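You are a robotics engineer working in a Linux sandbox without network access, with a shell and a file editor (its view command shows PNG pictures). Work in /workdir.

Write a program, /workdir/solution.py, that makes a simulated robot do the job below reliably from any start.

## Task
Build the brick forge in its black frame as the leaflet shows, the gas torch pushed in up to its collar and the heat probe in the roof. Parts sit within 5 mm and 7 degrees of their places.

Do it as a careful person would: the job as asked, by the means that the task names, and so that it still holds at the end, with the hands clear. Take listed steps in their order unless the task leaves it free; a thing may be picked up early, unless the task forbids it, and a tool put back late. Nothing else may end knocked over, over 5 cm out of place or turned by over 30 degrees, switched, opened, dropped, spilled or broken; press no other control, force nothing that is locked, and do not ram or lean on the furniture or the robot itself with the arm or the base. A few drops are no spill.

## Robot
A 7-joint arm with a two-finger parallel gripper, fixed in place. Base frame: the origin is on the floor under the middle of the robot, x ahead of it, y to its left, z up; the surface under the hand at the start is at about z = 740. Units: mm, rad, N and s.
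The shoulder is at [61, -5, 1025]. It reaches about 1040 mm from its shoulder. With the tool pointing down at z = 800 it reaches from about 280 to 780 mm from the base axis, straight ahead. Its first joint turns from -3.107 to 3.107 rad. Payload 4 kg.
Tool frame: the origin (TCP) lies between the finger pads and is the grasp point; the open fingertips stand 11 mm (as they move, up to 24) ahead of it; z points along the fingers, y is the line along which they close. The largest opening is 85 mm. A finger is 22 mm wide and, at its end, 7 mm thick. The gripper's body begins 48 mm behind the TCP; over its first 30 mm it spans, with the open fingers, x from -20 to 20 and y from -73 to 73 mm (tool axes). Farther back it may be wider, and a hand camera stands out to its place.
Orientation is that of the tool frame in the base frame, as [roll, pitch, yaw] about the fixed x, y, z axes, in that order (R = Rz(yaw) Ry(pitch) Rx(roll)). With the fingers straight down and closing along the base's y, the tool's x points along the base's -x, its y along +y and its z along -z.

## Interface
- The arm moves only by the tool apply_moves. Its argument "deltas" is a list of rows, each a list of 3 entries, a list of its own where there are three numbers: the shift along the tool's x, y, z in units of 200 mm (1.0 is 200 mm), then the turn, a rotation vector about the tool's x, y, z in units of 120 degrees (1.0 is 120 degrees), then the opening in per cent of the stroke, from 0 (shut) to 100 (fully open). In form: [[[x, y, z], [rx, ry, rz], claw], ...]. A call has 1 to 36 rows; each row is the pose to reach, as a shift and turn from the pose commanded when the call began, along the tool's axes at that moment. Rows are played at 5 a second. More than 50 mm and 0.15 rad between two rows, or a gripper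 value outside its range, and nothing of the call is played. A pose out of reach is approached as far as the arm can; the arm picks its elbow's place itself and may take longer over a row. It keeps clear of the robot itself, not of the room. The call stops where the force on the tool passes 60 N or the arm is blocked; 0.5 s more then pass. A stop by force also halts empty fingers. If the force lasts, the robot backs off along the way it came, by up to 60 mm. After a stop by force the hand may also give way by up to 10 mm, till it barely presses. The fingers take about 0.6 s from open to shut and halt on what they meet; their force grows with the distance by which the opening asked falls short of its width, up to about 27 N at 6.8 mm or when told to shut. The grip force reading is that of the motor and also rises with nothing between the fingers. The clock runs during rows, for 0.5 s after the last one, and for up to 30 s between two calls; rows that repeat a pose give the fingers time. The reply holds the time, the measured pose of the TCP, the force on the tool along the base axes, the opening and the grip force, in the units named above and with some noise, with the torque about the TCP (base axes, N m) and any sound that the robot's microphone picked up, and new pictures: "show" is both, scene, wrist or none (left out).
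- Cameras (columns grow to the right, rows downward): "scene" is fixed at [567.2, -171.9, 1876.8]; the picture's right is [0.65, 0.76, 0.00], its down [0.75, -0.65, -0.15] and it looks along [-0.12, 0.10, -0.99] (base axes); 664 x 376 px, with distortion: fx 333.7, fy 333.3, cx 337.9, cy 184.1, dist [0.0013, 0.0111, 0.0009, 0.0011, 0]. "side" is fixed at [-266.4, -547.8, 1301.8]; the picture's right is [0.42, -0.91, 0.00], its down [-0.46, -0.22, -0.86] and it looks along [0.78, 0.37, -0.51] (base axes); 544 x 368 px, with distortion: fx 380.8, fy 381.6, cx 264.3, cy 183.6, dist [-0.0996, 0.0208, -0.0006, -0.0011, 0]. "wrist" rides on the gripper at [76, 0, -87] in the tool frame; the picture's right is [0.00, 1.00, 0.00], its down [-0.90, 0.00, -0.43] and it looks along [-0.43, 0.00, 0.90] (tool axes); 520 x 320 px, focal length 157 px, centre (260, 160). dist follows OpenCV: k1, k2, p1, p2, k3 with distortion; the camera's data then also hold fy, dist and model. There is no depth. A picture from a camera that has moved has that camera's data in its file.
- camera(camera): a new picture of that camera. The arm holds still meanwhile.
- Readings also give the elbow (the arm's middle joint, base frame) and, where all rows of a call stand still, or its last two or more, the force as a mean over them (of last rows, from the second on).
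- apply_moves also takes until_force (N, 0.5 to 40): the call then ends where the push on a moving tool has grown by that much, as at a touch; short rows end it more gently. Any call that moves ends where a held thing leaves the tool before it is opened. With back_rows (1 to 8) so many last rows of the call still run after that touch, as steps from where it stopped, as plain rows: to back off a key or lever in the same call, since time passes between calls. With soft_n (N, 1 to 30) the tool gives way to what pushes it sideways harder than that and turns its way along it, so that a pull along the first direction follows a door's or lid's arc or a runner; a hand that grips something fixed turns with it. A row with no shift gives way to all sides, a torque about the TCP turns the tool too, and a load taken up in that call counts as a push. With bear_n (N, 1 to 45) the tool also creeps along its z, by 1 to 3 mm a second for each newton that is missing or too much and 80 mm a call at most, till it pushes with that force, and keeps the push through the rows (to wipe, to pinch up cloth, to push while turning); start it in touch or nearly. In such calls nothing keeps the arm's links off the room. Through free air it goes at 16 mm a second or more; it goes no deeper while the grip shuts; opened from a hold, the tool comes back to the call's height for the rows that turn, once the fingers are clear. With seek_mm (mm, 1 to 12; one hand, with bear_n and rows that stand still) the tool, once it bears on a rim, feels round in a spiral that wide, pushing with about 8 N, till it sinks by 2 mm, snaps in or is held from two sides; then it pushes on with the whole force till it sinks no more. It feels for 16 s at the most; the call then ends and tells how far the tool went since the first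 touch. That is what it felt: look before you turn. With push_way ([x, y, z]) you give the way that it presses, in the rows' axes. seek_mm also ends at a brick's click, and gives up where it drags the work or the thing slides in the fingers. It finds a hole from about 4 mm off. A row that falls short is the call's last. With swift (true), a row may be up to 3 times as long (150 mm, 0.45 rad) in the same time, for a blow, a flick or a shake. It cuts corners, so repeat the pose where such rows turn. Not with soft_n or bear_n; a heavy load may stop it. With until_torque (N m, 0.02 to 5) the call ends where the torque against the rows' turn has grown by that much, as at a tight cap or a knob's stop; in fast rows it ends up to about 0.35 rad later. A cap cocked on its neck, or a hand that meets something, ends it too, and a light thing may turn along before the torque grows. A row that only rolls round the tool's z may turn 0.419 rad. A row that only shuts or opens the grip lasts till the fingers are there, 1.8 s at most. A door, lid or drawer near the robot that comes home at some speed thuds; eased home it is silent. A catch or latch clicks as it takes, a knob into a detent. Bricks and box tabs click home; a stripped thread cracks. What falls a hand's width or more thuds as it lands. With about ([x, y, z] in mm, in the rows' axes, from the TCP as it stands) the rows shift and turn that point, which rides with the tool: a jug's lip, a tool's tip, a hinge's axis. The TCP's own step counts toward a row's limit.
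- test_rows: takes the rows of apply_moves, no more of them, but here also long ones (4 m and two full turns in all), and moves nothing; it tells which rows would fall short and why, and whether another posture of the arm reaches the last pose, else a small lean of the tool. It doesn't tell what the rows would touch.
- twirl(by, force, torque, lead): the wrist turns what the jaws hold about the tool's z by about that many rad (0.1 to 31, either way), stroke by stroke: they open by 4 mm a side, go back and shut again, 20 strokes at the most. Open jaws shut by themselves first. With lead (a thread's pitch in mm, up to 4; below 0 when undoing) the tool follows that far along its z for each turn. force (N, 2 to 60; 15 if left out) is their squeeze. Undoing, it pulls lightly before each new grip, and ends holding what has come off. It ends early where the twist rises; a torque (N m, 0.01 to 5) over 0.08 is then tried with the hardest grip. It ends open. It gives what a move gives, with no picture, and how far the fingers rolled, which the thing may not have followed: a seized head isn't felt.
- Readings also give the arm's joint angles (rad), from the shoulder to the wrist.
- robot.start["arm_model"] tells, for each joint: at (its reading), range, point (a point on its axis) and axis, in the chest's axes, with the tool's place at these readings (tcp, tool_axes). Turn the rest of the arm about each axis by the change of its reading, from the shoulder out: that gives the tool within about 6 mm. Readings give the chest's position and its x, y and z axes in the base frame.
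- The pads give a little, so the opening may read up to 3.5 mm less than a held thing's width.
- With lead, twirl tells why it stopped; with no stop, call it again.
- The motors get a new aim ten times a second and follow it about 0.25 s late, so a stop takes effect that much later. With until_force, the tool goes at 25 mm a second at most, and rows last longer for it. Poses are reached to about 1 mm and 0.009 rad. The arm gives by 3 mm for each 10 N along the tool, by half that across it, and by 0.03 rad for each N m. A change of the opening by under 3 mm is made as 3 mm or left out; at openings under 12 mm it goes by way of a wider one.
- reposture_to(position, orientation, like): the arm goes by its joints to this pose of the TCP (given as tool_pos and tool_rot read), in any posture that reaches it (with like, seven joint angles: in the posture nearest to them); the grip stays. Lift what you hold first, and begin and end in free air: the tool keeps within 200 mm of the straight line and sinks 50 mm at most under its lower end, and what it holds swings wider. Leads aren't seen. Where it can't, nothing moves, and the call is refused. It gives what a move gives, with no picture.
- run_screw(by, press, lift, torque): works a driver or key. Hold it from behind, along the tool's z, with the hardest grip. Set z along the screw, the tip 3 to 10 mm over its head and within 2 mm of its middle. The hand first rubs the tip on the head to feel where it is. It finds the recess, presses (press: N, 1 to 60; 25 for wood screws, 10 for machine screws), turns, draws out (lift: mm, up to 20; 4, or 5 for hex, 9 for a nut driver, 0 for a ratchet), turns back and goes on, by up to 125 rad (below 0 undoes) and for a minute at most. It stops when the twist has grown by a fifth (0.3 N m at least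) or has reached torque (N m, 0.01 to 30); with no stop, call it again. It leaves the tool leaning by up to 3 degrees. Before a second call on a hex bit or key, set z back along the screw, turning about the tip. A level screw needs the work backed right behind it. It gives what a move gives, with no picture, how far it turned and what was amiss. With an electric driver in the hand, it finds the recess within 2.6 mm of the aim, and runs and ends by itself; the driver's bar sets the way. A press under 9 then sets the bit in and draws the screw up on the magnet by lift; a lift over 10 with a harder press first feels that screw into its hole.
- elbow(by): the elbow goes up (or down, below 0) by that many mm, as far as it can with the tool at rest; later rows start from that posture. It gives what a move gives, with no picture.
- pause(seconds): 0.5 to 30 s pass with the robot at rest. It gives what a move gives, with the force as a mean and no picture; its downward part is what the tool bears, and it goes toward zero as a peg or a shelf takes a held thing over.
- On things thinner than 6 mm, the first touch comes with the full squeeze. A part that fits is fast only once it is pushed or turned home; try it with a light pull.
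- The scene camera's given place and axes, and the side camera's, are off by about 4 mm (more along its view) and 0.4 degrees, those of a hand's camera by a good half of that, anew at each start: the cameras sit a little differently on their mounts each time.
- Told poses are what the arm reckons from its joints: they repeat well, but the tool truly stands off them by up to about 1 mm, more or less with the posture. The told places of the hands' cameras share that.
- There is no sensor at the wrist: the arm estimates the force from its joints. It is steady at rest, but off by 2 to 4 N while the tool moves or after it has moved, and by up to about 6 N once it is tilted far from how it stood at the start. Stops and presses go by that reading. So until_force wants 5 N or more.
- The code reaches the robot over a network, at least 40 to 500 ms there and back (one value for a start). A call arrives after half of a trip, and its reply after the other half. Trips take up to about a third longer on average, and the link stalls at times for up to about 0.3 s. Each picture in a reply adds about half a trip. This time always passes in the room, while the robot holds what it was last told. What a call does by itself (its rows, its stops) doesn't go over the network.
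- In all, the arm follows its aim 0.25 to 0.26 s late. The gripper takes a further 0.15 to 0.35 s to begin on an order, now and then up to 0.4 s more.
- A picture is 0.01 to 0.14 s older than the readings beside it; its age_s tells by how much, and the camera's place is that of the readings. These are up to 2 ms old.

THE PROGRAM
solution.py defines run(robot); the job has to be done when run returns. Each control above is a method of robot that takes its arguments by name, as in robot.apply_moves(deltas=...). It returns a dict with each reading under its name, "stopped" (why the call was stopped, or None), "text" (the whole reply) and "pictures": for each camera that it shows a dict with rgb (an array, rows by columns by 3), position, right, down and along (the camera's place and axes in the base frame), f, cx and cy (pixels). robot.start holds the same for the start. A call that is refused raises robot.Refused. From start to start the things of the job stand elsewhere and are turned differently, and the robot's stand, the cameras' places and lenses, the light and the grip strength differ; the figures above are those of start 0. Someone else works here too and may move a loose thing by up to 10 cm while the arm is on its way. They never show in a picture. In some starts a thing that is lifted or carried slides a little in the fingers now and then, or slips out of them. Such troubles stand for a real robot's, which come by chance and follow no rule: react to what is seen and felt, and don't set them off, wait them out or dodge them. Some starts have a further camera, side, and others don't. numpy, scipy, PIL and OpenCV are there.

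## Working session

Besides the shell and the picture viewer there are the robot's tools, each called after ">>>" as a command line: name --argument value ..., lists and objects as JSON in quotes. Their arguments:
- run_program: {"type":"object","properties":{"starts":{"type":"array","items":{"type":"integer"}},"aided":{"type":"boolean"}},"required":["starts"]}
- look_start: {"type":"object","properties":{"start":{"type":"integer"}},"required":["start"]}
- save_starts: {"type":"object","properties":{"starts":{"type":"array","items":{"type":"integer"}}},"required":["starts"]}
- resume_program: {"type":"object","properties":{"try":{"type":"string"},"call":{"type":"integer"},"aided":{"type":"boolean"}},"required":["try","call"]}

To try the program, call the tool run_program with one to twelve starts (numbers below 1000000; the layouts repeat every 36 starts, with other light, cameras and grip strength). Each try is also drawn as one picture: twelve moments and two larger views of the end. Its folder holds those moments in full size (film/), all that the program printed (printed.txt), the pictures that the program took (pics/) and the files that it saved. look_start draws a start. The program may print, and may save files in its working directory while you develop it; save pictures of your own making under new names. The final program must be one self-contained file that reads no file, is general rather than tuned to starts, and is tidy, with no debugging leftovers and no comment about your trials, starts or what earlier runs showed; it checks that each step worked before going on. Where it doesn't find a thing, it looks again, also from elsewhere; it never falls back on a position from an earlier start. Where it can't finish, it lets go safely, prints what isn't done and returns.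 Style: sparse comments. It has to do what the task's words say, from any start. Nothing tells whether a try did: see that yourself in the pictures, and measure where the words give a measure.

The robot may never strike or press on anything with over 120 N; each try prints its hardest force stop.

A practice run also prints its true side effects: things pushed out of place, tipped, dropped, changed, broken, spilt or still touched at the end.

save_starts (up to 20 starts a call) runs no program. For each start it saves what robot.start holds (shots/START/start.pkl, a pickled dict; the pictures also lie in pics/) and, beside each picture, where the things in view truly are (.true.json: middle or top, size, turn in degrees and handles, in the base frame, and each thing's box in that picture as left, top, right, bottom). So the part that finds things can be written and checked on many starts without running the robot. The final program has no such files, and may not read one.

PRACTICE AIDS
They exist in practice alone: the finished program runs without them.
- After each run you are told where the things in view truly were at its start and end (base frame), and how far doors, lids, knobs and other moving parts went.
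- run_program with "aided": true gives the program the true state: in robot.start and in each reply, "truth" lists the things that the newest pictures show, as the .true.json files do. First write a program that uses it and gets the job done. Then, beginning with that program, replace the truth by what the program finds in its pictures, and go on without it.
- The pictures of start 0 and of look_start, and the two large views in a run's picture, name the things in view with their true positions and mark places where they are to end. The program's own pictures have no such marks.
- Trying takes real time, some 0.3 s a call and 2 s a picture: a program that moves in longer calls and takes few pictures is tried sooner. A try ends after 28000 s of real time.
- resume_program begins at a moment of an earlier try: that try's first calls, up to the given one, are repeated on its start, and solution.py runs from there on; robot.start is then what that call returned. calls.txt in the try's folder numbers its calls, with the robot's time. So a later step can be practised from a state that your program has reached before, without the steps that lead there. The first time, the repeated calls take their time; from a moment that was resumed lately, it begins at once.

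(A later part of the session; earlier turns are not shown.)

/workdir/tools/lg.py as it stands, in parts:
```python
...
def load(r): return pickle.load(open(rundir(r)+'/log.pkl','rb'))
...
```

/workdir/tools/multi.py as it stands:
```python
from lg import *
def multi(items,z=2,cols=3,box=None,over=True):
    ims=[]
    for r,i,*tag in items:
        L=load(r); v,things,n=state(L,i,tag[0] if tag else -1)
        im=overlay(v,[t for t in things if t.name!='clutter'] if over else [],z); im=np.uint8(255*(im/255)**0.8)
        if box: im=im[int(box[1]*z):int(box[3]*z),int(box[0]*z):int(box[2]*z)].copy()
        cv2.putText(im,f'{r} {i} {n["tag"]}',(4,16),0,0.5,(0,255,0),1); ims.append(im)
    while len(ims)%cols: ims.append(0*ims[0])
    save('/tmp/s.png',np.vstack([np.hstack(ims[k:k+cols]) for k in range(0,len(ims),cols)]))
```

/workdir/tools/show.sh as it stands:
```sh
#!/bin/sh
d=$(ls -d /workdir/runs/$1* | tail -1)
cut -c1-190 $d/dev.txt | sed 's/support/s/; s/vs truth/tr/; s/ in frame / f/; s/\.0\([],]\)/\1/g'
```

>>> run_program --starts '[4,5,0,6,1,3,12,13]' --aided true

```text
start 4: the program ran to its end; ended at 461 s after 254 calls; force stops 0; side effects: none; picture: runs/016_start4/film.png
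truly, at the start (base frame, mm): hearth slab middle [681.0, 117.0, 751.0], turned -4.0 degrees; plain wall brick middle [447.0, 470.0, 778.0], turned 65.0 degrees; drilled wall brick middle [521.0, 257.0, 778.0], turned -122.0 degrees; back brick middle [333.0, 132.0, 770.0], turned -55.0 degrees; roof brick middle [358.0, 266.0, 756.0], turned -21.0 degrees; door brick middle [349.0, -168.0, 781.0], turned -48.0 degrees; roof brick middle [384.0, -355.0, 756.0], turned 75.0 degrees; door brick middle [354.0, 26.0, 781.0], turned 148.0 degrees; drilled roof brick middle [676.0, -177.0, 766.0], turned -108.0 degrees; gas torch middle [477.0, -92.0, 761.0], turned 37.0 degrees; heat probe middle [487.0, 167.0, 750.0], turned -96.0 degrees
truly, at the end (base frame, mm): hearth slab middle [525.0, 60.0, 765.0], turned 90.0 degrees; plain wall brick middle [526.0, 106.0, 798.0], turned 90.0 degrees; drilled wall brick middle [526.0, 16.0, 798.0], turned -90.0 degrees; back brick middle [586.0, 61.0, 806.0], turned -90.0 degrees; roof brick middle [578.0, 60.0, 852.0], turned 90.0 degrees; door brick middle [429.0, 20.0, 795.0], turned 90.0 degrees; roof brick middle [472.0, 61.0, 852.0], turned 90.0 degrees; door brick middle [429.0, 101.0, 795.0], turned -90.0 degrees; drilled roof brick middle [525.0, 60.0, 862.0], turned -90.0 degrees; gas torch middle [526.0, -60.0, 798.0], turned -90.0 degrees; heat probe middle [526.0, 60.0, 868.0], turned 35.0 degrees; leaflet middle [847.0, 83.0, 873.0], turned -94.0 degrees
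drilled roof brick: the drilled roof brick has slipped out of the fingers
the forge is built

start 5: the program ran to its end; ended at 897 s after 409 calls; force stops 0; side effects: none; picture: runs/016_start5/film.png
truly, at the start (base frame, mm): hearth slab middle [304.0, 58.0, 751.0], turned 19.0 degrees; plain wall brick middle [515.0, 507.0, 778.0], turned 97.0 degrees; drilled wall brick middle [479.0, 322.0, 778.0], turned -75.0 degrees; back brick middle [603.0, 235.0, 770.0], turned -17.0 degrees; roof brick middle [341.0, 481.0, 756.0], turned 69.0 degrees; door brick middle [595.0, 168.0, 781.0], turned 25.0 degrees; roof brick middle [325.0, -304.0, 756.0], turned 18.0 degrees; door brick middle [290.0, -180.0, 781.0], turned 68.0 degrees; drilled roof brick middle [334.0, -72.0, 766.0], turned -4.0 degrees; gas torch middle [445.0, -215.0, 776.0], turned -90.0 degrees; heat probe middle [580.0, -194.0, 750.0], turned 48.0 degrees; leaflet middle [777.0, 148.0, 873.0], turned -93.0 degrees
truly, at the end (base frame, mm): hearth slab middle [476.0, 110.0, 765.0], turned 90.0 degrees; plain wall brick middle [476.0, 156.0, 798.0], turned -90.0 degrees; drilled wall brick middle [476.0, 66.0, 798.0], turned 90.0 degrees; back brick middle [535.0, 110.0, 806.0], turned -90.0 degrees; roof brick middle [528.0, 110.0, 852.0], turned 90.0 degrees; door brick middle [379.0, 152.0, 795.0], turned -90.0 degrees; roof brick middle [422.0, 110.0, 852.0], turned -90.0 degrees; door brick middle [379.0, 70.0, 795.0], turned 90.0 degrees; drilled roof brick middle [475.0, 110.0, 862.0], turned 90.0 degrees; gas torch middle [475.0, -11.0, 798.0], turned -90.0 degrees; heat probe middle [476.0, 109.0, 868.0], turned 56.0 degrees; leaflet middle [777.0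, 148.0, 873.0], turned -93.0 degrees
heat probe: the heat probe has slipped out of the fingers
right door: the door brick has slipped out of the fingers
the forge is built

start 0: the program ran to its end; ended at 517 s after 258 calls; force stops 0; side effects: none; picture: runs/016_start0/film.png
truly, at the start (base frame, mm): hearth slab middle [733.0, -150.0, 751.0], turned 93.0 degrees; plain wall brick middle [535.0, -14.0, 778.0], turned -84.0 degrees; drilled wall brick middle [739.0, 125.0, 778.0], turned 141.0 degrees; back brick middle [416.0, -110.0, 770.0], turned 17.0 degrees; roof brick middle [789.0, 25.0, 756.0], turned 55.0 degrees; door brick middle [248.0, -266.0, 781.0], turned 133.0 degrees; roof brick middle [198.0, -391.0, 756.0], turned -123.0 degrees; door brick middle [309.0, -223.0, 781.0], turned -25.0 degrees; drilled roof brick middle [426.0, -471.0, 766.0], turned -108.0 degrees; gas torch middle [389.0, -312.0, 759.0], turned 78.0 degrees; heat probe middle [662.0, -235.0, 750.0], turned 154.0 degrees
truly, at the end (base frame, mm): hearth slab middle [556.0, -187.0, 765.0], turned -135.0 degrees; plain wall brick middle [588.0, -156.0, 798.0], turned 45.0 degrees; drilled wall brick middle [524.0, -220.0, 798.0], turned -135.0 degrees; back brick middle [598.0, -230.0, 806.0], turned 45.0 degrees; roof brick middle [594.0, -224.0, 852.0], turned 45.0 degrees; door brick middle [458.0, -147.0, 795.0], turned 45.0 degrees; roof brick middle [518.0, -150.0, 852.0], turned -135.0 degrees; door brick middle [516.0, -89.0, 795.0], turned -135.0 degrees; drilled roof brick middle [556.0, -188.0, 862.0], turned -135.0 degrees; gas torch middle [470.0, -273.0, 798.0], turned -135.0 degrees; heat probe middle [556.0, -187.0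, 868.0], turned -126.0 degrees; leaflet middle [748.0, -473.0, 873.0], turned -136.0 degrees
the forge is built

start 6: the program ran to its end; ended at 1871 s after 1003 calls; force stops 0; side effects: none; picture: runs/016_start6/film.png
truly, at the start (base frame, mm): hearth slab middle [214.0, 725.0, 751.0], turned -65.0 degrees; plain wall brick middle [413.0, 575.0, 778.0], turned -13.0 degrees; drilled wall brick middle [304.0, 659.0, 778.0], turned -27.0 degrees; back brick middle [370.0, 189.0, 770.0], turned -37.0 degrees; roof brick middle [216.0, 505.0, 756.0], turned -85.0 degrees; door brick middle [268.0, 357.0, 781.0], turned 92.0 degrees; roof brick middle [667.0, -74.0, 756.0], turned -148.0 degrees; door brick middle [481.0, 59.0, 781.0], turned 1.0 degrees; drilled roof brick middle [605.0, 419.0, 766.0], turned 119.0 degrees; gas torch middle [679.0, 92.0, 776.0], turned -45.0 degrees; heat probe middle [504.0, 164.0, 750.0], turned -71.0 degrees
truly, at the end (base frame, mm): hearth slab middle [471.0, 344.0, 765.0], turned -45.0 degrees; plain wall brick middle [438.0, 375.0, 798.0], turned -45.0 degrees; drilled wall brick middle [503.0, 312.0, 798.0], turned -45.0 degrees; back brick middle [513.0, 386.0, 806.0], turned -45.0 degrees; roof brick middle [508.0, 380.0, 852.0], turned -45.0 degrees; door brick middle [373.0, 302.0, 795.0], turned -45.0 degrees; roof brick middle [436.0, 310.0, 852.0], turned -45.0 degrees; door brick middle [170.0, 65.0, 62.0], turned 36.0 degrees; drilled roof brick middle [472.0, 345.0, 862.0], turned 135.0 degrees; gas torch middle [557.0, 257.0, 798.0], turned -45.0 degrees; heat probe middle [471.0, 346.0, 868.0], turned 120.0 degrees
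heat probe: the heat probe is not where it was
left door: the door brick is not where it was
right door: the door brick has slipped out of the fingers
the front roof brick seems to be out of its place
right door: the front roof brick cannot be reached
front roof brick: the front roof brick cannot be reached
front roof brick: the front roof brick cannot be reached
front roof brick: the front roof brick cannot be reached
front roof brick: the front roof brick cannot be reached
stopped: the front roof brick could not be placed
not done: front roof brick, right door

start 1: the program ran to its end; ended at 492 s after 283 calls; force stops 0; side effects: none; picture: runs/016_start1/film.png
truly, at the start (base frame, mm): hearth slab middle [392.0, 302.0, 751.0], turned -84.0 degrees; plain wall brick middle [676.0, 150.0, 778.0], turned 172.0 degrees; drilled wall brick middle [642.0, 517.0, 778.0], turned 58.0 degrees; back brick middle [365.0, -68.0, 770.0], turned -166.0 degrees; roof brick middle [440.0, 482.0, 756.0], turned 52.0 degrees; door brick middle [338.0, 194.0, 781.0], turned -91.0 degrees; roof brick middle [555.0, -249.0, 756.0], turned 90.0 degrees; door brick middle [452.0, 28.0, 781.0], turned -126.0 degrees; drilled roof brick middle [622.0, -100.0, 766.0], turned -27.0 degrees; gas torch middle [495.0, -165.0, 776.0], turned -90.0 degrees; heat probe middle [689.0, -219.0, 750.0], turned 19.0 degrees
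truly, at the end (base frame, mm): hearth slab middle [526.0, 160.0, 765.0], turned 90.0 degrees; plain wall brick middle [526.0, 206.0, 798.0], turned -90.0 degrees; drilled wall brick middle [525.0, 115.0, 798.0], turned -90.0 degrees; back brick middle [586.0, 161.0, 806.0], turned -90.0 degrees; roof brick middle [578.0, 161.0, 852.0], turned -90.0 degrees; door brick middle [428.0, 200.0, 795.0], turned 90.0 degrees; roof brick middle [472.0, 161.0, 852.0], turned 90.0 degrees; door brick middle [429.0, 118.0, 795.0], turned 90.0 degrees; drilled roof brick middle [525.0, 160.0, 862.0], turned 90.0 degrees; gas torch middle [524.0, 39.0, 798.0], turned -90.0 degrees; heat probe middle [525.0, 159.0, 868.0], turned 139.0 degrees; leaflet middle [829.0, 107.0, 873.0], turned -90.0 degrees
drilled roof brick: the fingers met something on their way to the drilled roof brick
the forge is built

start 3: the program ran to its end; ended at 232 s after 112 calls; force stops 0; side effects: none; picture: runs/016_start3/film.png
truly, at the start (base frame, mm): hearth slab middle [554.0, 402.0, 751.0], turned -69.0 degrees; plain wall brick middle [731.0, 499.0, 778.0], turned 26.0 degrees; drilled wall brick middle [608.0, 556.0, 778.0], turned 2.0 degrees; back brick middle [701.0, 350.0, 770.0], turned 132.0 degrees; roof brick middle [468.0, 568.0, 756.0], turned -135.0 degrees; door brick middle [382.0, -68.0, 781.0], turned 143.0 degrees; roof brick middle [486.0, -205.0, 756.0], turned 124.0 degrees; door brick middle [538.0, 140.0, 781.0], turned -92.0 degrees; drilled roof brick middle [616.0, -3.0, 766.0], turned -25.0 degrees; gas torch middle [753.0, 130.0, 759.0], turned 82.0 degrees; heat probe middle [682.0, 175.0, 750.0], turned 31.0 degrees
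truly, at the end (base frame, mm): hearth slab middle [576.0, 260.0, 765.0], turned -90.0 degrees; plain wall brick middle [761.0, 515.0, 778.0], turned 29.0 degrees; drilled wall brick middle [608.0, 556.0, 778.0], turned 2.0 degrees; back brick middle [701.0, 350.0, 770.0], turned 132.0 degrees; roof brick middle [468.0, 568.0, 756.0], turned -135.0 degrees; door brick middle [382.0, -68.0, 781.0], turned 143.0 degrees; roof brick middle [486.0, -205.0, 756.0], turned 124.0 degrees; door brick middle [538.0, 140.0, 781.0], turned -92.0 degrees; drilled roof brick middle [616.0, -3.0, 766.0], turned -25.0 degrees; gas torch middle [753.0, 130.0, 759.0], turned 82.0 degrees; heat probe middle [682.0, 175.0, 750.0], turned 31.0 degrees
plain wall: the fingers did not close on the wall brick
plain wall: the fingers did not close on the wall brick
plain wall: the fingers did not close on the wall brick
plain wall: the fingers did not close on the wall brick
stopped: the plain wall could not be placed
not done: plain wall, drilled wall, back brick, back roof brick, front roof brick, drilled roof brick, gas torch, heat probe, left door, right door

start 12: the program ran to its end; ended at 594 s after 326 calls; force stops 0; side effects: none; picture: runs/016_start12/film.png
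truly, at the start (base frame, mm): hearth slab middle [520.0, -469.0, 751.0], turned -115.0 degrees; plain wall brick middle [583.0, -397.0, 778.0], turned 39.0 degrees; drilled wall brick middle [438.0, -248.0, 778.0], turned -92.0 degrees; back brick middle [292.0, -259.0, 770.0], turned -103.0 degrees; roof brick middle [501.0, -85.0, 756.0], turned 50.0 degrees; door brick middle [343.0, -598.0, 781.0], turned 93.0 degrees; roof brick middle [140.0, -411.0, 756.0], turned -142.0 degrees; door brick middle [383.0, -373.0, 781.0], turned 106.0 degrees; drilled roof brick middle [223.0, -733.0, 766.0], turned 125.0 degrees; gas torch middle [-22.0, -670.0, 759.0], turned -135.0 degrees; heat probe middle [386.0, -489.0, 767.0], turned 97.0 degrees
truly, at the end (base frame, mm): hearth slab middle [343.0, -471.0, 765.0], turned -135.0 degrees; plain wall brick middle [376.0, -438.0, 798.0], turned 45.0 degrees; drilled wall brick middle [311.0, -503.0, 798.0], turned 45.0 degrees; back brick middle [386.0, -513.0, 806.0], turned 45.0 degrees; roof brick middle [306.0, -433.0, 852.0], turned 45.0 degrees; door brick middle [247.0, -430.0, 795.0], turned 45.0 degrees; roof brick middle [381.0, -508.0, 852.0], turned 45.0 degrees; door brick middle [304.0, -374.0, 795.0], turned -135.0 degrees; drilled roof brick middle [344.0, -470.0, 862.0], turned 45.0 degrees; gas torch middle [257.0, -557.0, 798.0], turned -135.0 degrees; heat probe middle [343.0, -470.0, 868.0], turned 120.0 degrees; leaflet middle [542.0, -738.0, 873.0], turned -138.0 degrees
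back roof brick: the roof brick has slipped out of the fingers
right door: no free way for the arm
the drilled wall seems to be out of its place
the forge is built

start 13: the program ran to its end; ended at 1315 s after 557 calls; force stops 0; side effects: none; picture: runs/016_start13/film.png
truly, at the start (base frame, mm): hearth slab middle [625.0, 111.0, 751.0], turned 167.0 degrees; plain wall brick middle [333.0, 204.0, 778.0], turned 24.0 degrees; drilled wall brick middle [476.0, 453.0, 778.0], turned 128.0 degrees; back brick middle [477.0, 172.0, 770.0], turned -96.0 degrees; roof brick middle [323.0, 410.0, 756.0], turned 34.0 degrees; door brick middle [301.0, 89.0, 781.0], turned 15.0 degrees; roof brick middle [322.0, -344.0, 756.0], turned -1.0 degrees; door brick middle [323.0, -194.0, 781.0], turned -2.0 degrees; drilled roof brick middle [571.0, -360.0, 766.0], turned -124.0 degrees; gas torch middle [499.0, -85.0, 759.0], turned -169.0 degrees; heat probe middle [618.0, -245.0, 750.0], turned 102.0 degrees
truly, at the end (base frame, mm): hearth slab middle [476.0, 10.0, 765.0], turned -90.0 degrees; plain wall brick middle [476.0, 55.0, 798.0], turned 90.0 degrees; drilled wall brick middle [489.0, 291.0, 756.0], turned 173.0 degrees; back brick middle [477.0, 172.0, 770.0], turned -96.0 degrees; roof brick middle [323.0, 410.0, 756.0], turned 34.0 degrees; door brick middle [301.0, 89.0, 781.0], turned 15.0 degrees; roof brick middle [322.0, -344.0, 756.0], turned -1.0 degrees; door brick middle [323.0, -194.0, 781.0], turned -2.0 degrees; drilled roof brick middle [571.0, -360.0, 766.0], turned -124.0 degrees; gas torch middle [499.0, -85.0, 759.0], turned -169.0 degrees; heat probe middle [618.0, -245.0, 750.0], turned 102.0 degrees
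hearth slab: the hearth slab has slipped out of the fingers
hearth slab: the hearth slab has slipped out of the fingers
drilled wall: the wall brick has slipped out of the fingers
drilled wall: the wall brick has slipped out of the fingers
drilled wall: the wall brick has slipped out of the fingers
stopped: the drilled wall could not be placed
not done: drilled wall, back brick, back roof brick, front roof brick, drilled roof brick, gas torch, heat probe, left door, right door
```

```bash
cd /workdir/tools; ./show.sh 016_start3 | sed -n '/MOVE wall/,$p' | head -24; python3 -c "
from multi import *
L=load('016_start3')
idx=[i for i,p in enumerate(L) if any(n['tag']=='confirm' for n in p['notes'])]; print(idx)
multi([('016_start3',i,'confirm') for i in idx[1:5]],1.5,2)"
```

```text
MOVE wall brick -> plain wall cost 4.7 width 32.0 open 58 G [-1,0,33] z [0.28,0.27,-0.92] real 107
  #13 confirm wall brick [731.1,498,778] moved [-0.8,-0.3,-0] s 0.90 colour 0.97 tr [0.1,-1,-0] tilt 0
TROUBLE the fingers did not close on the wall brick
  NOT STAYING wall brick [731,498,778] 0.24 0.80
STOCK True 10 ['leafl', 'probe', 'torch', 'clutt', 'clutt'] holes [0.5,1.15] [0.04,1.29] crown [[0.03,0.98],[3.2,3.63]]
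MOVE wall brick -> plain wall cost 4.7 width 32.0 open 58 G [-1,0,33] z [0.28,0.27,-0.92] real 149
  #21 confirm wall brick [741.8,503.6,778] moved [0.2,-0.3,-0] s 0.88 colour 0.97 tr [-0.2,-1.4,0] tilt 0
TROUBLE the fingers did not close on the wall brick
  NOT STAYING wall brick [742,504,778] 0.31 0.81
STOCK True 10 ['leafl', 'probe', 'torch', 'clutt'] holes [0.53,1.47] [0.03,1.08] crown [[0.03,0.98],[3.15,3.63]]
MOVE wall brick -> plain wall cost 5.6 width 32.0 open 58 G [-2,0,41] z [0.34,0.31,-0.89] real 189
  #27 confirm wall brick [752.7,509,778] moved [0.3,-1.1,-0] s 0.84 colour 0.96 tr [0.7,-1,-0] tilt 0
TROUBLE the fingers did not close on the wall brick
STOCK True 10 ['leafl', 'probe', 'torch', 'clutt'] holes [0.54,1.78] [0.03,2.31] crown [[0.03,0.98],[3.11,3.63]]
MOVE wall brick -> plain wall cost 5.6 width 32.0 open 58 G [-2,0,41] z [0.33,0.31,-0.89] real 224
  #33 confirm wall brick [757.4,511.9,778] moved [4.7,2.9,0] s 0.80 colour 0.97 tr [0.4,-1.1,0] tilt 0
TROUBLE the fingers did not close on the wall brick
TROUBLE the plain wall could not be placed
END real 240
[8, 13, 21, 27, 33]
```

View /tmp/s.png

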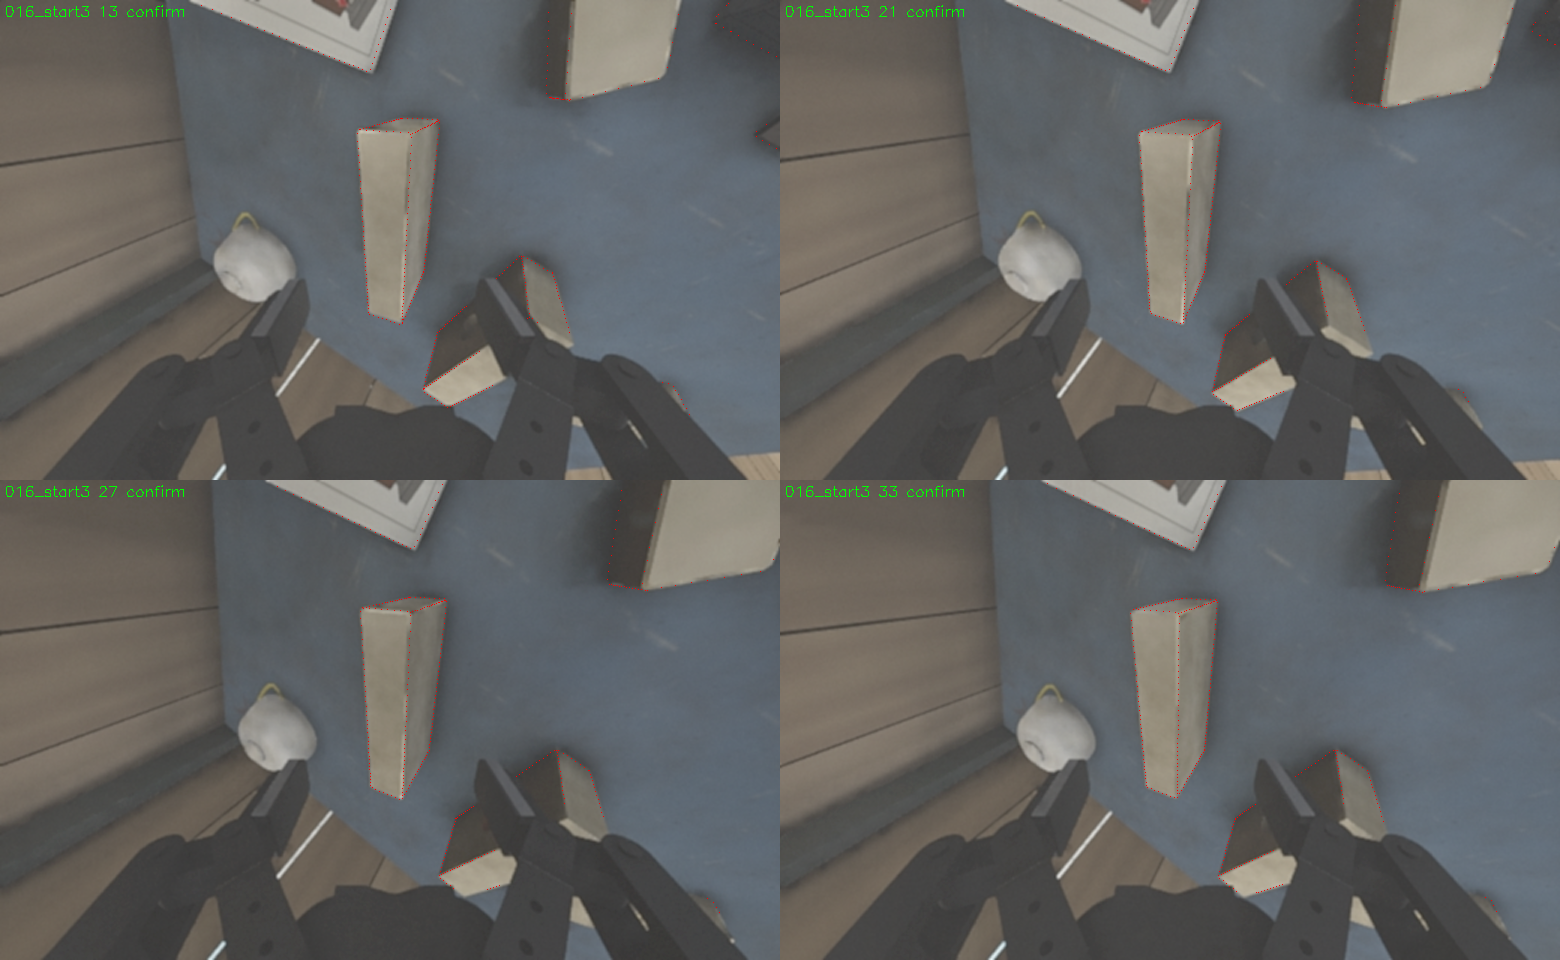

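```bash
cd /workdir/runs && sed -n '44,52p' 016_start3/calls.txt | cut -c1-330; cd ../tools; ./show.sh 016_start13 | grep -v " forge \| ERROR " | cut -c1-170 | sed -n '/MOVE hearth/,$p' | head -120
```

```text
44 94.6 s apply_moves
45 97.2 s apply_moves
46 99.0 s apply_moves
47 99.2 s camera
48 102.4 s apply_moves
49 105.2 s apply_moves
50 107.9 s apply_moves
51 108.2 s camera
52 111.3 s apply_moves
MOVE hearth slab -> hearth slab cost 0.9 width 55.0 open 81 G [0,0,17] z [-0,0,-1] real 65
  #8 confirm hearth slab [625.2,111.5,751] moved [-0.4,0.2,0] s 0.93 colour 0.98 tr [0.2,0.5,-0] tilt 0
  #9 held hearth slab shift [0.2,0.3,-0.1] turn [-0,-2,-6] s 0.86 tr [0.1,1,0.6] tilt 0 f[149.7,101.6,110.6]
   t70 play 10 jaws 0/0.0  off [65.5,54.5,-3.2] [0,2,865] F [0,-1,-1] stopped in row 4: the held thing left the tool; the commande ['heard: thud']
TROUBLE the hearth slab has slipped out of the fingers
PLACED
STOCK True 11 ['leafl', 'probe', 'torch', 'clutt', 'clutt', 'clutt'] holes [0.03,1.61] [0.49,5.31] crown [[0.02,1.17],[2.24,2.19]]
MOVE hearth slab -> hearth slab cost 0.9 width 55.0 open 81 G [0,0,17] z [-0,0,-1] real 120
  #18 confirm hearth slab [628.3,111.9,751] moved [-0.1,0.5,0] s 0.88 colour 0.98 tr [0.3,0.9,-0] tilt 0
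  #19 held hearth slab shift [-0.2,0.1,-0.1] turn [-0,-2,-2] s 0.85 tr [0.8,-0,0.5] tilt 0 f[153.4,101.6,110.5]
   t124 play 10 jaws 0/0.0  off [54.4,41.5,-2.3] [-2,-1,670] F [1,-1,-1] stopped in row 5: the held thing left the tool; the commande ['heard: thud']
TROUBLE the hearth slab has slipped out of the fingers
PLACED
STOCK True 11 ['leafl', 'probe', 'torch', 'clutt', 'clutt'] holes [0.03,2.29] [0.5,7.56] crown [[0.02,1.17],[2.14,2.21]]
MOVE hearth slab -> hearth slab cost 0.9 width 55.0 open 81 G [0,0,17] z [-0,0,-1] real 171
  #28 confirm hearth slab [630.9,112.2,751] moved [-0.3,0.8,0] s 0.88 colour 0.98 tr [-0.1,1.2,-0] tilt 0
  #29 held hearth slab shift [-0.3,0.1,-0.1] turn [-0,2,-7] s 0.85 tr [0.7,0.6,-0] tilt 0 f[155.2,101.2,111]
  #30 held hearth slab shift [-0.7,-0.1,-0.4] turn [-0,10,-1] s 0.89 tr [0,-0.8,-0.6] tilt 0 f[-3.4,-0.2,72.4]
  #31 held hearth slab shift [-0.3,0.1,-0.4] turn [-0,1,-0] s 0.86 tr [0.3,0.5,-0.6] tilt 0 f[1,0.3,24.5]
MOVE wall brick -> plain wall cost 0.4 width 32.0 open 58 G [0,0,33] z [0,0,-1] real 204
  #33 confirm wall brick [332.7,204.6,778] moved [-0,0.2,0] s 0.93 colour 0.98 tr [-0.3,0.6,-0] tilt 0
  #34 held wall brick shift [-0,0.1,-0] turn [0,-5,-1] s 0.77 tr [0,0.4,-0] tilt 0 f[-142.2,194.2,138]
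  #35 held wall brick shift [-0.1,0.2,0] turn [0,3,0] s 0.81 tr [0.3,-0.2,0.6] tilt 0 f[-4,28.5,93.6]
  #36 held wall brick shift [-0.1,0.1,0.1] turn [0,-0,0] s 0.80 tr [0.4,0.9,-0] tilt 0 f[1.1,45.6,58]
MOVE wall brick -> drilled wall cost 0.4 width 32.0 open 58 G [0,0,33] z [0,-0,-1] real 231
  #38 confirm wall brick [476.1,453.3,778] moved [-0.4,-0.6,-0] s 0.95 colour 0.98 tr [0.1,0.3,0] tilt 0
  #39 held wall brick shift [-0.1,0.2,0.2] turn [0,-7,-1] s 0.92 tr [0.1,0,-0.3] tilt 0 f[0.9,443.7,137.7]
   t234 play 12 jaws 0/0.0  off [71.8,274.9,-6.1] [4,6,-408] F [2,-3,-0] stopped in row 6: the held thing left the tool; the commande ['heard: thud']
TROUBLE the wall brick has slipped out of the fingers
STOCK True 9 ['leafl', 'probe', 'torch', 'clutt', 'clutt', 'clutt'] holes [1.09,5.42] crown [[0.02,1.37],[2.13,2.11]]
MOVE wall brick -> aside cost 0.4 width 76.0 open 85 G [0,2,0] z [0,0,-1] real 279
  #48 confirm wall brick [558.7,264,756] moved [-0.4,-0.2,-0] s 0.96 colour 0.93 tr [0.7,-0,0] tilt 90
  #49 held wall brick shift [0.2,0.1,0.4] turn [-0,-5,3] s 0.93 tr [-0.2,0.3,-0] tilt 90 f[83.6,254,117]
  #50 held wall brick shift [0.7,0.7,-0.6] turn [-0,10,0] s 0.93 tr [0.1,0.3,1.1] tilt 90 f[-41.2,299,116.1]
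   t306 play 1 jaws 0/76.0 [6] off [-0.5,-0.6,1.4] [2,-5,-2] F [1,-1,-2] stopped in row 1: the force on the tool changed by as much a 
MOVE wall brick -> aside cost 1.2 width 76.0 open 85 G [3,9,0] z [-0.47,-0.38,-0.8] real 312
  #51 confirm wall brick [436.1,308.6,756] moved [1.1,-0.4,0] s 0.90 colour 0.95 tr [0.1,-0.4,0] tilt 90
  #52 held wall brick shift [-0.5,0.1,1.1] turn [-2,4,2] s 0.80 tr [0.9,-0,0.4] tilt 90 f[-39.3,298.7,116.5]
  #53 held wall brick shift [0.5,0.2,-7.5] turn [0,30,-1] s 0.84 tr [0.1,0.6,0.3] tilt 90 f[-37.1,295.3,170.4]
   t340 play 1 jaws 0/76.0 [6] off [0.7,0.3,1.7] [-2,1,7] F [-2,-0,-4] stopped in row 1: the force on the tool changed by as much a 
MOVE wall brick -> aside cost 1.7 width 76.0 open 85 G [62,5,0] z [0.46,-0.55,-0.7] real 355
  #54 confirm wall brick [436.3,309.5,816] moved [1.3,0.5,0] s 0.95 colour 0.89 tr [0.3,0.5,0] tilt 90
  #55 held wall brick shift [-0.2,0.1,-0.1] turn [-0,12,-1] s 0.90 tr [-0.4,0.5,-0.2] tilt 90 f[-39.6,299.3,175.8]
  #56 held wall brick shift [0.1,-0.2,0.1] turn [1,-27,-2] s 0.84 tr [-0.2,0.8,-1.4] tilt 90 f[12.6,281.5,114.6]
MOVE wall brick -> aside cost 1.5 width 76.0 open 85 G [3,9,0] z [0.7,-0.14,-0.7] real 406
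  #57 confirm wall brick [489.7,291.2,756] moved [0.7,0.2,0] s 0.95 colour 0.97 tr [1.7,0.2,0] tilt 90
  #58 confirm wall brick [489.1,291.3,756] moved [-0.6,0.1,-0] s 0.97 colour 0.98 tr [1.1,0.3,0] tilt 90
  #59 held wall brick shift [-0.5,-0.3,0.3] turn [-2,-2,1] s 0.66 tr [0.5,-0.3,-0.1] tilt 90 f[13.2,281.5,115.9]
  #60 held wall brick shift [-0.2,0.3,0.1] turn [2,5,1] s 0.92 tr [0.6,0.5,0.9] tilt 90 f[-40.7,299.2,176.9]
   t427 play 1 jaws 0/76.0 [6] off [-0.1,-0.3,1.9] [-0,-3,-1] F [-1,1,-4] stopped in row 1: the force on the tool changed by as much a 
MOVE wall brick -> aside cost 1.7 width 76.0 open 85 G [62,5,0] z [0.46,-0.55,-0.7] real 468
  #61 confirm wall brick [435.7,309.1,816] moved [0.7,0.1,0] s 0.97 colour 0.96 tr [0.7,0.1,0] tilt 90
  #62 held wall brick shift [0.1,0.2,-0.1] turn [-1,33,1] s 0.90 tr [-1.1,2.1,0.3] tilt 90 f[-41.4,300.8,176.3]
  #63 held wall brick shift [2.3,-0.2,-4.6] turn [-2,-301,1] s 0.90 tr [-0.6,0.3,-19.9] tilt 90 f[12.1,281.1,94.1]
   t463 play 1 jaws 0/76.0 [6] off [-0.2,1.1,9.9] [-1,2,-4] F [-2,0,-2] stopped in row 1: the force on the tool changed by as much a 
MOVE wall brick -> aside cost 1.5 width 76.0 open 85 G [3,9,0] z [0.7,-0.14,-0.7] real 519
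  #64 confirm wall brick [487.3,291.8,756] moved [-1.7,0.8,0] s 0.95 colour 0.97 tr [1.3,-0.2,0] tilt 90
  #65 confirm wall brick [486.3,291.8,756] moved [-1.1,0,-0] s 0.94 colour 0.96 tr [0.3,-0.2,0] tilt 90
  #66 held wall brick shift [-1,-0.3,-0.7] turn [-9,-26,-2] s 0.71 tr [-0.4,0,-1.3] tilt 90 f[9.3,280.7,114.7]
  #67 held wall brick shift [0.7,0.4,1.3] turn [12,33,2] s 0.92 tr [-0.3,0.3,0.5] tilt 90 f[-41.6,299.1,176.6]
MOVE wall brick -> aside cost 1.7 width 76.0 open 85 G [62,5,0] z [0.46,-0.55,-0.7] real 576
  #68 confirm wall brick [435.3,307.1,816] moved [0.3,-1.9,0] s 0.97 colour 0.95 tr [0.3,0.1,0] tilt 90
  #69 held wall brick shift [-0.2,0.3,-0.1] turn [1,34,-1] s 0.90 tr [-1.3,1.6,-0.4] tilt 90 f[-41.5,297.3,176.6]
  #70 held wall brick shift [2.2,-0.1,-4.8] turn [-1,-274,2] s 0.84 tr [0.2,0.2,-18.2] tilt 90 f[13,279.9,96.8]
   t550 play 1 jaws 0/76.0 [6] off [0.3,-0.7,6.2] [2,4,-3] F [0,-0,-2] stopped in row 1: the force on the tool changed by as much a 
MOVE wall brick -> aside cost 1.5 width 76.0 open 85 G [3,9,0] z [0.7,-0.14,-0.7] real 621
  #71 confirm wall brick [488,291.3,756] moved [-1,0.3,0] s 0.95 colour 0.97 tr [2,0.3,0] tilt 90
  #72 confirm wall brick [487.3,291.4,756] moved [-0.7,0.1,-0] s 0.94 colour 0.96 tr [1.3,0.4,0] tilt 90
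  #73 held wall brick shift [-1.2,-0.3,0.2] turn [-6,-21,5] s 0.83 tr [0.1,0.1,-0.1] tilt 90 f[9.9,280.8,114.9]
  #74 held wall brick shift [-0.1,0.6,-0] turn [3,4,2] s 0.80 tr [0.6,-0.4,0.8] tilt 90 f[-41.6,298.4,175.9]
   t603 play 1 jaws 0/76.0 [6] off [-0.5,0.1,2.6] [8,-0,10] F [-3,-0,-4] stopped in row 1: the force on the tool changed by as much a 
MOVE wall brick -> aside cost 1.7 width 76.0 open 85 G [62,5,0] z [0.46,-0.55,-0.7] real 684
  #75 confirm wall brick [434.7,310.6,816] moved [-0.3,1.6,0] s 0.95 colour 0.96 tr [0.7,0.6,0] tilt 90
  #76 held wall brick shift [0.1,0.3,-0.5] turn [1,43,0] s 0.89 tr [-1.1,1.3,-0.6] tilt 90 f[-42.3,302.1,175.5]
  #77 held wall brick shift [1,-0.4,-1.2] turn [-1,-73,0] s 0.82 tr [1.5,0.1,-2.7] tilt 90 f[14.2,279.8,110.4]
MOVE wall brick -> aside cost 1.5 width 76.0 open 85 G [3,9,0] z [0.7,-0.14,-0.7] real 734
  #78 confirm wall brick [487.6,291.3,756] moved [-1.4,0.3,0] s 0.95 colour 0.97 tr [0.6,0.3,0] tilt 90
  #79 confirm wall brick [487.5,291.3,756] moved [-0.1,-0.1,-0] s 0.90 colour 0.96 tr [0.5,0.3,0] tilt 90
  #80 held wall brick shift [-1.6,-0.5,-0.1] turn [-9,-23,-5] s 0.71 tr [-0.3,0.1,-1.2] tilt 90 f[10.4,280.8,113.8]
  #81 held wall brick shift [0.9,0.4,0.9] turn [13,24,2] s 0.90 tr [0.2,0.1,0.5] tilt 89 f[-41,299.9,175.6]
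   t697 play 1 jaws 0/76.0 [6] off [-0.1,-0.8,2] [-3,5,-3] F [-1,-1,-3] stopped in row 1: the force on the tool changed by as much a 
MOVE wall brick -> aside cost 1.7 width 76.0 open 85 G [62,5,0] z [0.46,-0.55,-0.7] real 803
  #82 confirm wall brick [435.6,308.1,816] moved [0.6,-0.9,0] s 0.96 colour 0.96 tr [-0.4,0.1,0] tilt 90
  #83 held wall brick shift [-0.4,0.2,-0.2] turn [1,31,-0] s 0.86 tr [-1.3,1.5,-0.1] tilt 90 f[-40.5,299.3,175.9]
  #84 held wall brick shift [1,-0.3,-1.3] turn [-1,-71,1] s 0.84 tr [1.4,0.3,-2.8] tilt 90 f[14.1,281,111.3]
MOVE wall brick -> aside cost 1.5 width 76.0 open 85 G [3,9,0] z [0.7,-0.14,-0.7] real 854
  #85 confirm wall brick [489.7,291.9,756] moved [0.7,0.9,0] s 0.95 colour 0.97 tr [1.7,-0.1,0] tilt 90
  #86 confirm wall brick [488.6,292.2,756] moved [-1.2,0.2,-0] s 0.96 colour 0.96 tr [0.6,0.2,0] tilt 90
  #87 held wall brick shift [-0.5,-0.4,0.3] turn [-1,-5,0] s 0.78 tr [-0.2,0.2,0.2] tilt 90 f[12.6,282.9,115.2]
  #88 held wall brick shift [-0.1,0.4,0.4] turn [9,13,2] s 0.90 tr [-0.3,0.6,0.4] tilt 90 f[-40.5,299.4,176.4]
   t786 play 1 jaws 0/76.0 [6] off [0,0.4,2.3] [1,-4,-3] F [-1,-1,-4] stopped in row 1: the force on the tool changed by as much a 
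MOVE wall brick -> aside cost 1.7 width 76.0 open 85 G [62,5,0] z [0.46,-0.55,-0.7] real 912
  #89 confirm wall brick [436.1,310,816] moved [1.1,1,0] s 0.96 colour 0.87 tr [0.1,1,0] tilt 90
  #90 held wall brick shift [-0.4,0.3,-1.6] turn [-1,-49,1] s 0.80 tr [3.2,-2,-0.3] tilt 90 f[-37,296.7,175.7]
  #91 held wall brick shift [0.1,-0.2,-0] turn [0,18,-0] s 0.88 tr [1.5,-0.5,-2.5] tilt 90 f[13.2,280.2,117.5]
MOVE wall brick -> aside cost 1.5 width 76.0 open 85 G [3,9,0] z [0.7,-0.14,-0.7] real 958
  #92 confirm wall brick [489.3,291.8,756] moved [0.3,0.8,0] s 0.95 colour 0.97 tr [1.3,-0.2,0] tilt 90
  #93 confirm wall brick [488.7,291.9,756] moved [-0.6,0.1,-0] s 0.84 colour 0.95 tr [0.7,-0.1,0] tilt 90
  #94 held wall brick shift [-0.4,-0,0.3] turn [-1,-12,1] s 0.81 tr [-0,0.4,-0.3] tilt 90 f[12.7,282.2,115.7]
  #95 held wall brick shift [-0,0.2,-0.2] turn [1,3,2] s 0.80 tr [0.3,-0.1,0.6] tilt 90 f[-41,298.6,176.7]
MOVE wall brick -> aside cost 1.7 width 76.0 open 85 G [62,5,0] z [0.46,-0.55,-0.7] real 1014
  #96 confirm wall brick [434.5,309.5,816] moved [-0.5,0.5,0] s 0.97 colour 0.88 tr [0.5,0.5,0] tilt 90
  #97 held wall brick shift [-0.1,0.4,-0.1] turn [0,13,0] s 0.84 tr [0.1,0.5,-0.1] tilt 90 f[-41.1,299.2,175.9]
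  #98 held wall brick shift [0.5,-0.3,-1.5] turn [1,-55,-0] s 0.86 tr [1.1,-1.1,-3.4] tilt 90 f[13.8,280.7,111.6]
MOVE wall brick -> aside cost 1.5 width 76.0 open 85 G [3,9,0] z [0.7,-0.14,-0.7] real 1062
  #99 confirm wall brick [488.9,291.9,756] moved [-0.1,0.9,0] s 0.95 colour 0.97 tr [0.9,-0.1,0] tilt 90
  #100 confirm wall brick [488.9,292,756] moved [-0,0.1,-0] s 0.88 colour 0.96 tr [0.9,-0,0] tilt 90
  #101 held wall brick shift [-1.6,-0.1,0.6] turn [-2,-18,1] s 0.75 tr [0.2,-0.2,-0.8] tilt 90 f[12,281.6,115.3]
   t952 play 11 jaws 0/0.0  off [18.2,-4.4,-9.8] [-2,136,-896] F [-1,-0,-1] stopped in row 4: the held thing left the tool; the commande ['heard: thud']
TROUBLE the wall brick has slipped out of the fingers
STOCK True 9 ['leafl', 'probe', 'torch', 'clutt', 'clutt', 'clutt'] holes [1.05,4.33] crown [[0.03,1.45],[2.11,2.08]]
MOVE wall brick -> aside cost 1.5 width 76.0 open 85 G [-3,9,0] z [-0.32,0.64,-0.7] real 1148
  #110 confirm wall brick [577.2,338.2,756] moved [-0.3,-0.1,-0] s 0.95 colour 0.94 tr [0.2,0.2,0] tilt 90
  #111 held wall brick shift [-0.1,-0.1,-0.1] turn [0,-8,-1] s 0.92 tr [0.6,0.1,0.5] tilt 90 f[102.4,327.8,116.5]
  #112 held wall brick shift [-0,-0.1,0.1] turn [1,8,-2] s 0.87 tr [-0.4,0.1,-0.4] tilt 90 f[-39.6,298.8,175.6]
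MOVE wall brick -> aside cost 1.7 width 76.0 open 85 G [-62,-5,-0] z [-0.46,0.55,-0.7] real 1199
  #113 confirm wall brick [436.4,308.7,816] moved [1.4,-0.3,0] s 0.84 colour 0.97 tr [0.4,0.7,0] tilt 90
  #114 held wall brick shift [-0.3,-0.3,-0] turn [0,-5,-0] s 0.84 tr [0.5,0.5,0.3] tilt 90 f[-38.8,298.3,176.3]
  #115 held wall brick shift [0.2,-0.2,0] turn [-1,-15,1] s 0.76 tr [0.4,0.3,-1.2] tilt 90 f[15.1,281,115.8]
MOVE wall brick -> aside cost 1.5 width 76.0 open 85 G [-3,-9,0] z [0.7,-0.14,-0.7] real 1247
```

```bash
cd /workdir/tools && cat > brief.sh <<'EOF'
#!/bin/sh
./show.sh $1 | grep -v " forge \| ERROR \| held .*shift\| confirm \|^STOCK True" | sed 's/stopped in row \([0-9]*\): the force on the tool changed.*/TOUCH\1/; s/stopped in row \([0-9]*\): the held thing left the tool; the commande/LEFT\1/; s/ cost / c/; s/ width / w/; s/ open / o/; s/ real / @/; s/ brick//g' | cut -c1-140
EOF
chmod +x brief.sh; ./brief.sh 016_start6 | sed -n '/MOVE gas/,$p' | head -70
```

```text
MOVE gas torch -> aside c0.4 w21 o47 G [10,0,11] z [-0.03,0.03,-1] @277
MOVE gas torch -> gas torch c0.2 w21 o47 G [27,0,11] z [0.14,-0.16,-0.98] @311
MOVE heat probe -> aside c0.0 w28 o54 G [-37,-0,15] z [-0.03,-0.01,-1] @346
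MOVE heat probe -> heat probe c0.8 w28 o54 G [-46,-0,14] z [0.44,0.23,-0.87] @375
TROUBLE the heat probe is not where it was
  NOT STAYING heat probe [209,464,750] 0.58 0.18
  ANYWHERE heat probe ('[216,454,751]', '[-0.13,0.01,0.99]', np.float64(0.97), 'tr [0.2,0.1,0.8] tilt 82')
MOVE heat probe -> heat probe c1.3 w28 o54 G [-50,-0,14] z [0.58,0.25,-0.77] @413
MOVE door -> left door c1.0 w40.0 o66 G [-7,0,43] z [-0.12,-0,-0.99] @461
MOVE door -> left door c1.0 w40.0 o66 G [-7,0,43] z [-0.11,-0.05,-0.99] @529
MOVE door -> left door c1.0 w40.0 o66 G [-7,0,43] z [-0.11,-0.05,-0.99] @590
MOVE door -> left door c1.0 w40.0 o66 G [-7,0,43] z [-0.11,-0.05,-0.99] @658
   t611 play 1 jaws 0/40.0 [6] off [0.1,-0,8.7] [4,0,-3] F [1,1,-2] TOUCH1
MOVE door -> left door c1.0 w40.0 o66 G [-7,0,43] z [-0.11,-0.05,-0.99] @730
MOVE door -> left door c1.0 w40.0 o66 G [-7,0,43] z [-0.11,-0.05,-0.99] @790
MOVE door -> left door c1.0 w40.0 o66 G [-7,0,43] z [-0.11,-0.05,-0.99] @862
MOVE door -> left door c1.0 w40.0 o66 G [-7,0,43] z [-0.11,-0.05,-0.99] @919
MOVE door -> left door c1.0 w40.0 o66 G [-7,0,43] z [-0.11,-0.05,-0.99] @977
MOVE door -> left door c1.0 w40.0 o66 G [-7,0,43] z [-0.11,-0.05,-0.99] @1050
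MOVE door -> left door c1.0 w40.0 o66 G [-7,0,43] z [-0.11,-0.05,-0.99] @1117
MOVE door -> left door c1.0 w40.0 o66 G [-7,0,43] z [-0.11,-0.05,-0.99] @1176
MOVE door -> left door c1.0 w40.0 o66 G [-7,0,43] z [-0.11,-0.05,-0.99] @1249
MOVE door -> left door c1.0 w40.0 o66 G [-7,0,43] z [-0.11,-0.05,-0.99] @1301
MOVE door -> left door c1.0 w40.0 o66 G [-7,0,43] z [-0.11,-0.05,-0.99] @1369
MOVE door -> left door c1.0 w40.0 o66 G [-7,0,43] z [-0.11,-0.05,-0.99] @1442
   t1213 play 5 jaws 0/40.0 [9] off [-3.2,-3.4,17.4] [3,-16,-2] F [0,2,-3] TOUCH4
   t1236 play 1 jaws 0/40.0 [6] off [-0.1,-0.2,1.8] [2,4,-2] F [-0,2,-3] TOUCH1
MOVE door -> left door c1.0 w40.0 o66 G [-7,0,43] z [-0.11,-0.05,-0.99] @1516
   t1294 play 1 jaws 0/40.0 [6] off [-0.3,0.1,22.8] [-2,-4,-1] F [0,1,-2] TOUCH1
MOVE door -> left door c1.0 w40.0 o66 G [-7,0,43] z [-0.11,-0.05,-0.99] @1590
TROUBLE the door is not where it was
  NOT STAYING door [221,451,781] 0.48 0.02
MOVE door -> left door c1.0 w40.0 o66 G [-7,0,43] z [-0.11,-0.05,-0.99] @1624
   t1379 play 4 jaws 0/40.0 [9] off [-2.4,-3,19.2] [7,-17,-4] F [0,1,-2] TOUCH3
   t1398 play 1 jaws 0/40.0 [6] off [-0.9,1.4,14.4] [1,-5,4] F [0,1,-2] TOUCH1
MOVE door -> left door c1.0 w40.0 o66 G [-7,0,43] z [-0.11,-0.05,-0.99] @1699
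MOVE door -> right door c1.0 w40.0 o66 G [7,0,43] z [-0,-0.12,-0.99] @1732
   t1474 play 7 jaws 0/19.2  off [63.4,-52.1,10.6] [-13,-53,-90] F [0,2,0] LEFT6 
TROUBLE the door has slipped out of the fingers
  NOT STAYING roof [433,306,852] 0.57 0.92
PLACED 0.75 0.76 0.83 0.00 0.89 0.45 0.82 0.43 0.87
  ANYWHERE door
STOCK False 1 ['leafl', 'probe', 'torch', 'clutt', 'clutt'] holes crown
  ANYWHERE door
STOCK False 1 ['leafl', 'probe', 'torch', 'clutt', 'clutt'] holes crown
TROUBLE the front roof cannot be reached
  ANYWHERE door
STOCK False 1 ['leafl', 'probe', 'torch', 'clutt', 'clutt'] holes crown
  ANYWHERE door
STOCK False 1 ['leafl', 'probe', 'torch', 'clutt', 'clutt'] holes crown
TROUBLE the front roof cannot be reached
  ANYWHERE door
STOCK False 1 ['leafl', 'probe', 'torch', 'clutt', 'clutt'] holes crown
  ANYWHERE door
STOCK False 1 ['leafl', 'probe', 'torch', 'clutt', 'clutt'] holes crown
TROUBLE the front roof cannot be reached
  ANYWHERE door
STOCK False 1 ['leafl', 'probe', 'torch', 'clutt', 'clutt'] holes crown
  ANYWHERE door
STOCK False 1 ['leafl', 'probe', 'torch', 'clutt', 'clutt'] holes crown
TROUBLE the front roof cannot be reached
  ANYWHERE door
STOCK False 1 ['leafl', 'probe', 'torch', 'clutt', 'clutt'] holes crown
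  ANYWHERE door
STOCK False 1 ['leafl', 'probe', 'torch', 'clutt', 'clutt'] holes crown
TROUBLE the front roof cannot be reached
TROUBLE the front roof could not be placed
END @2274
```

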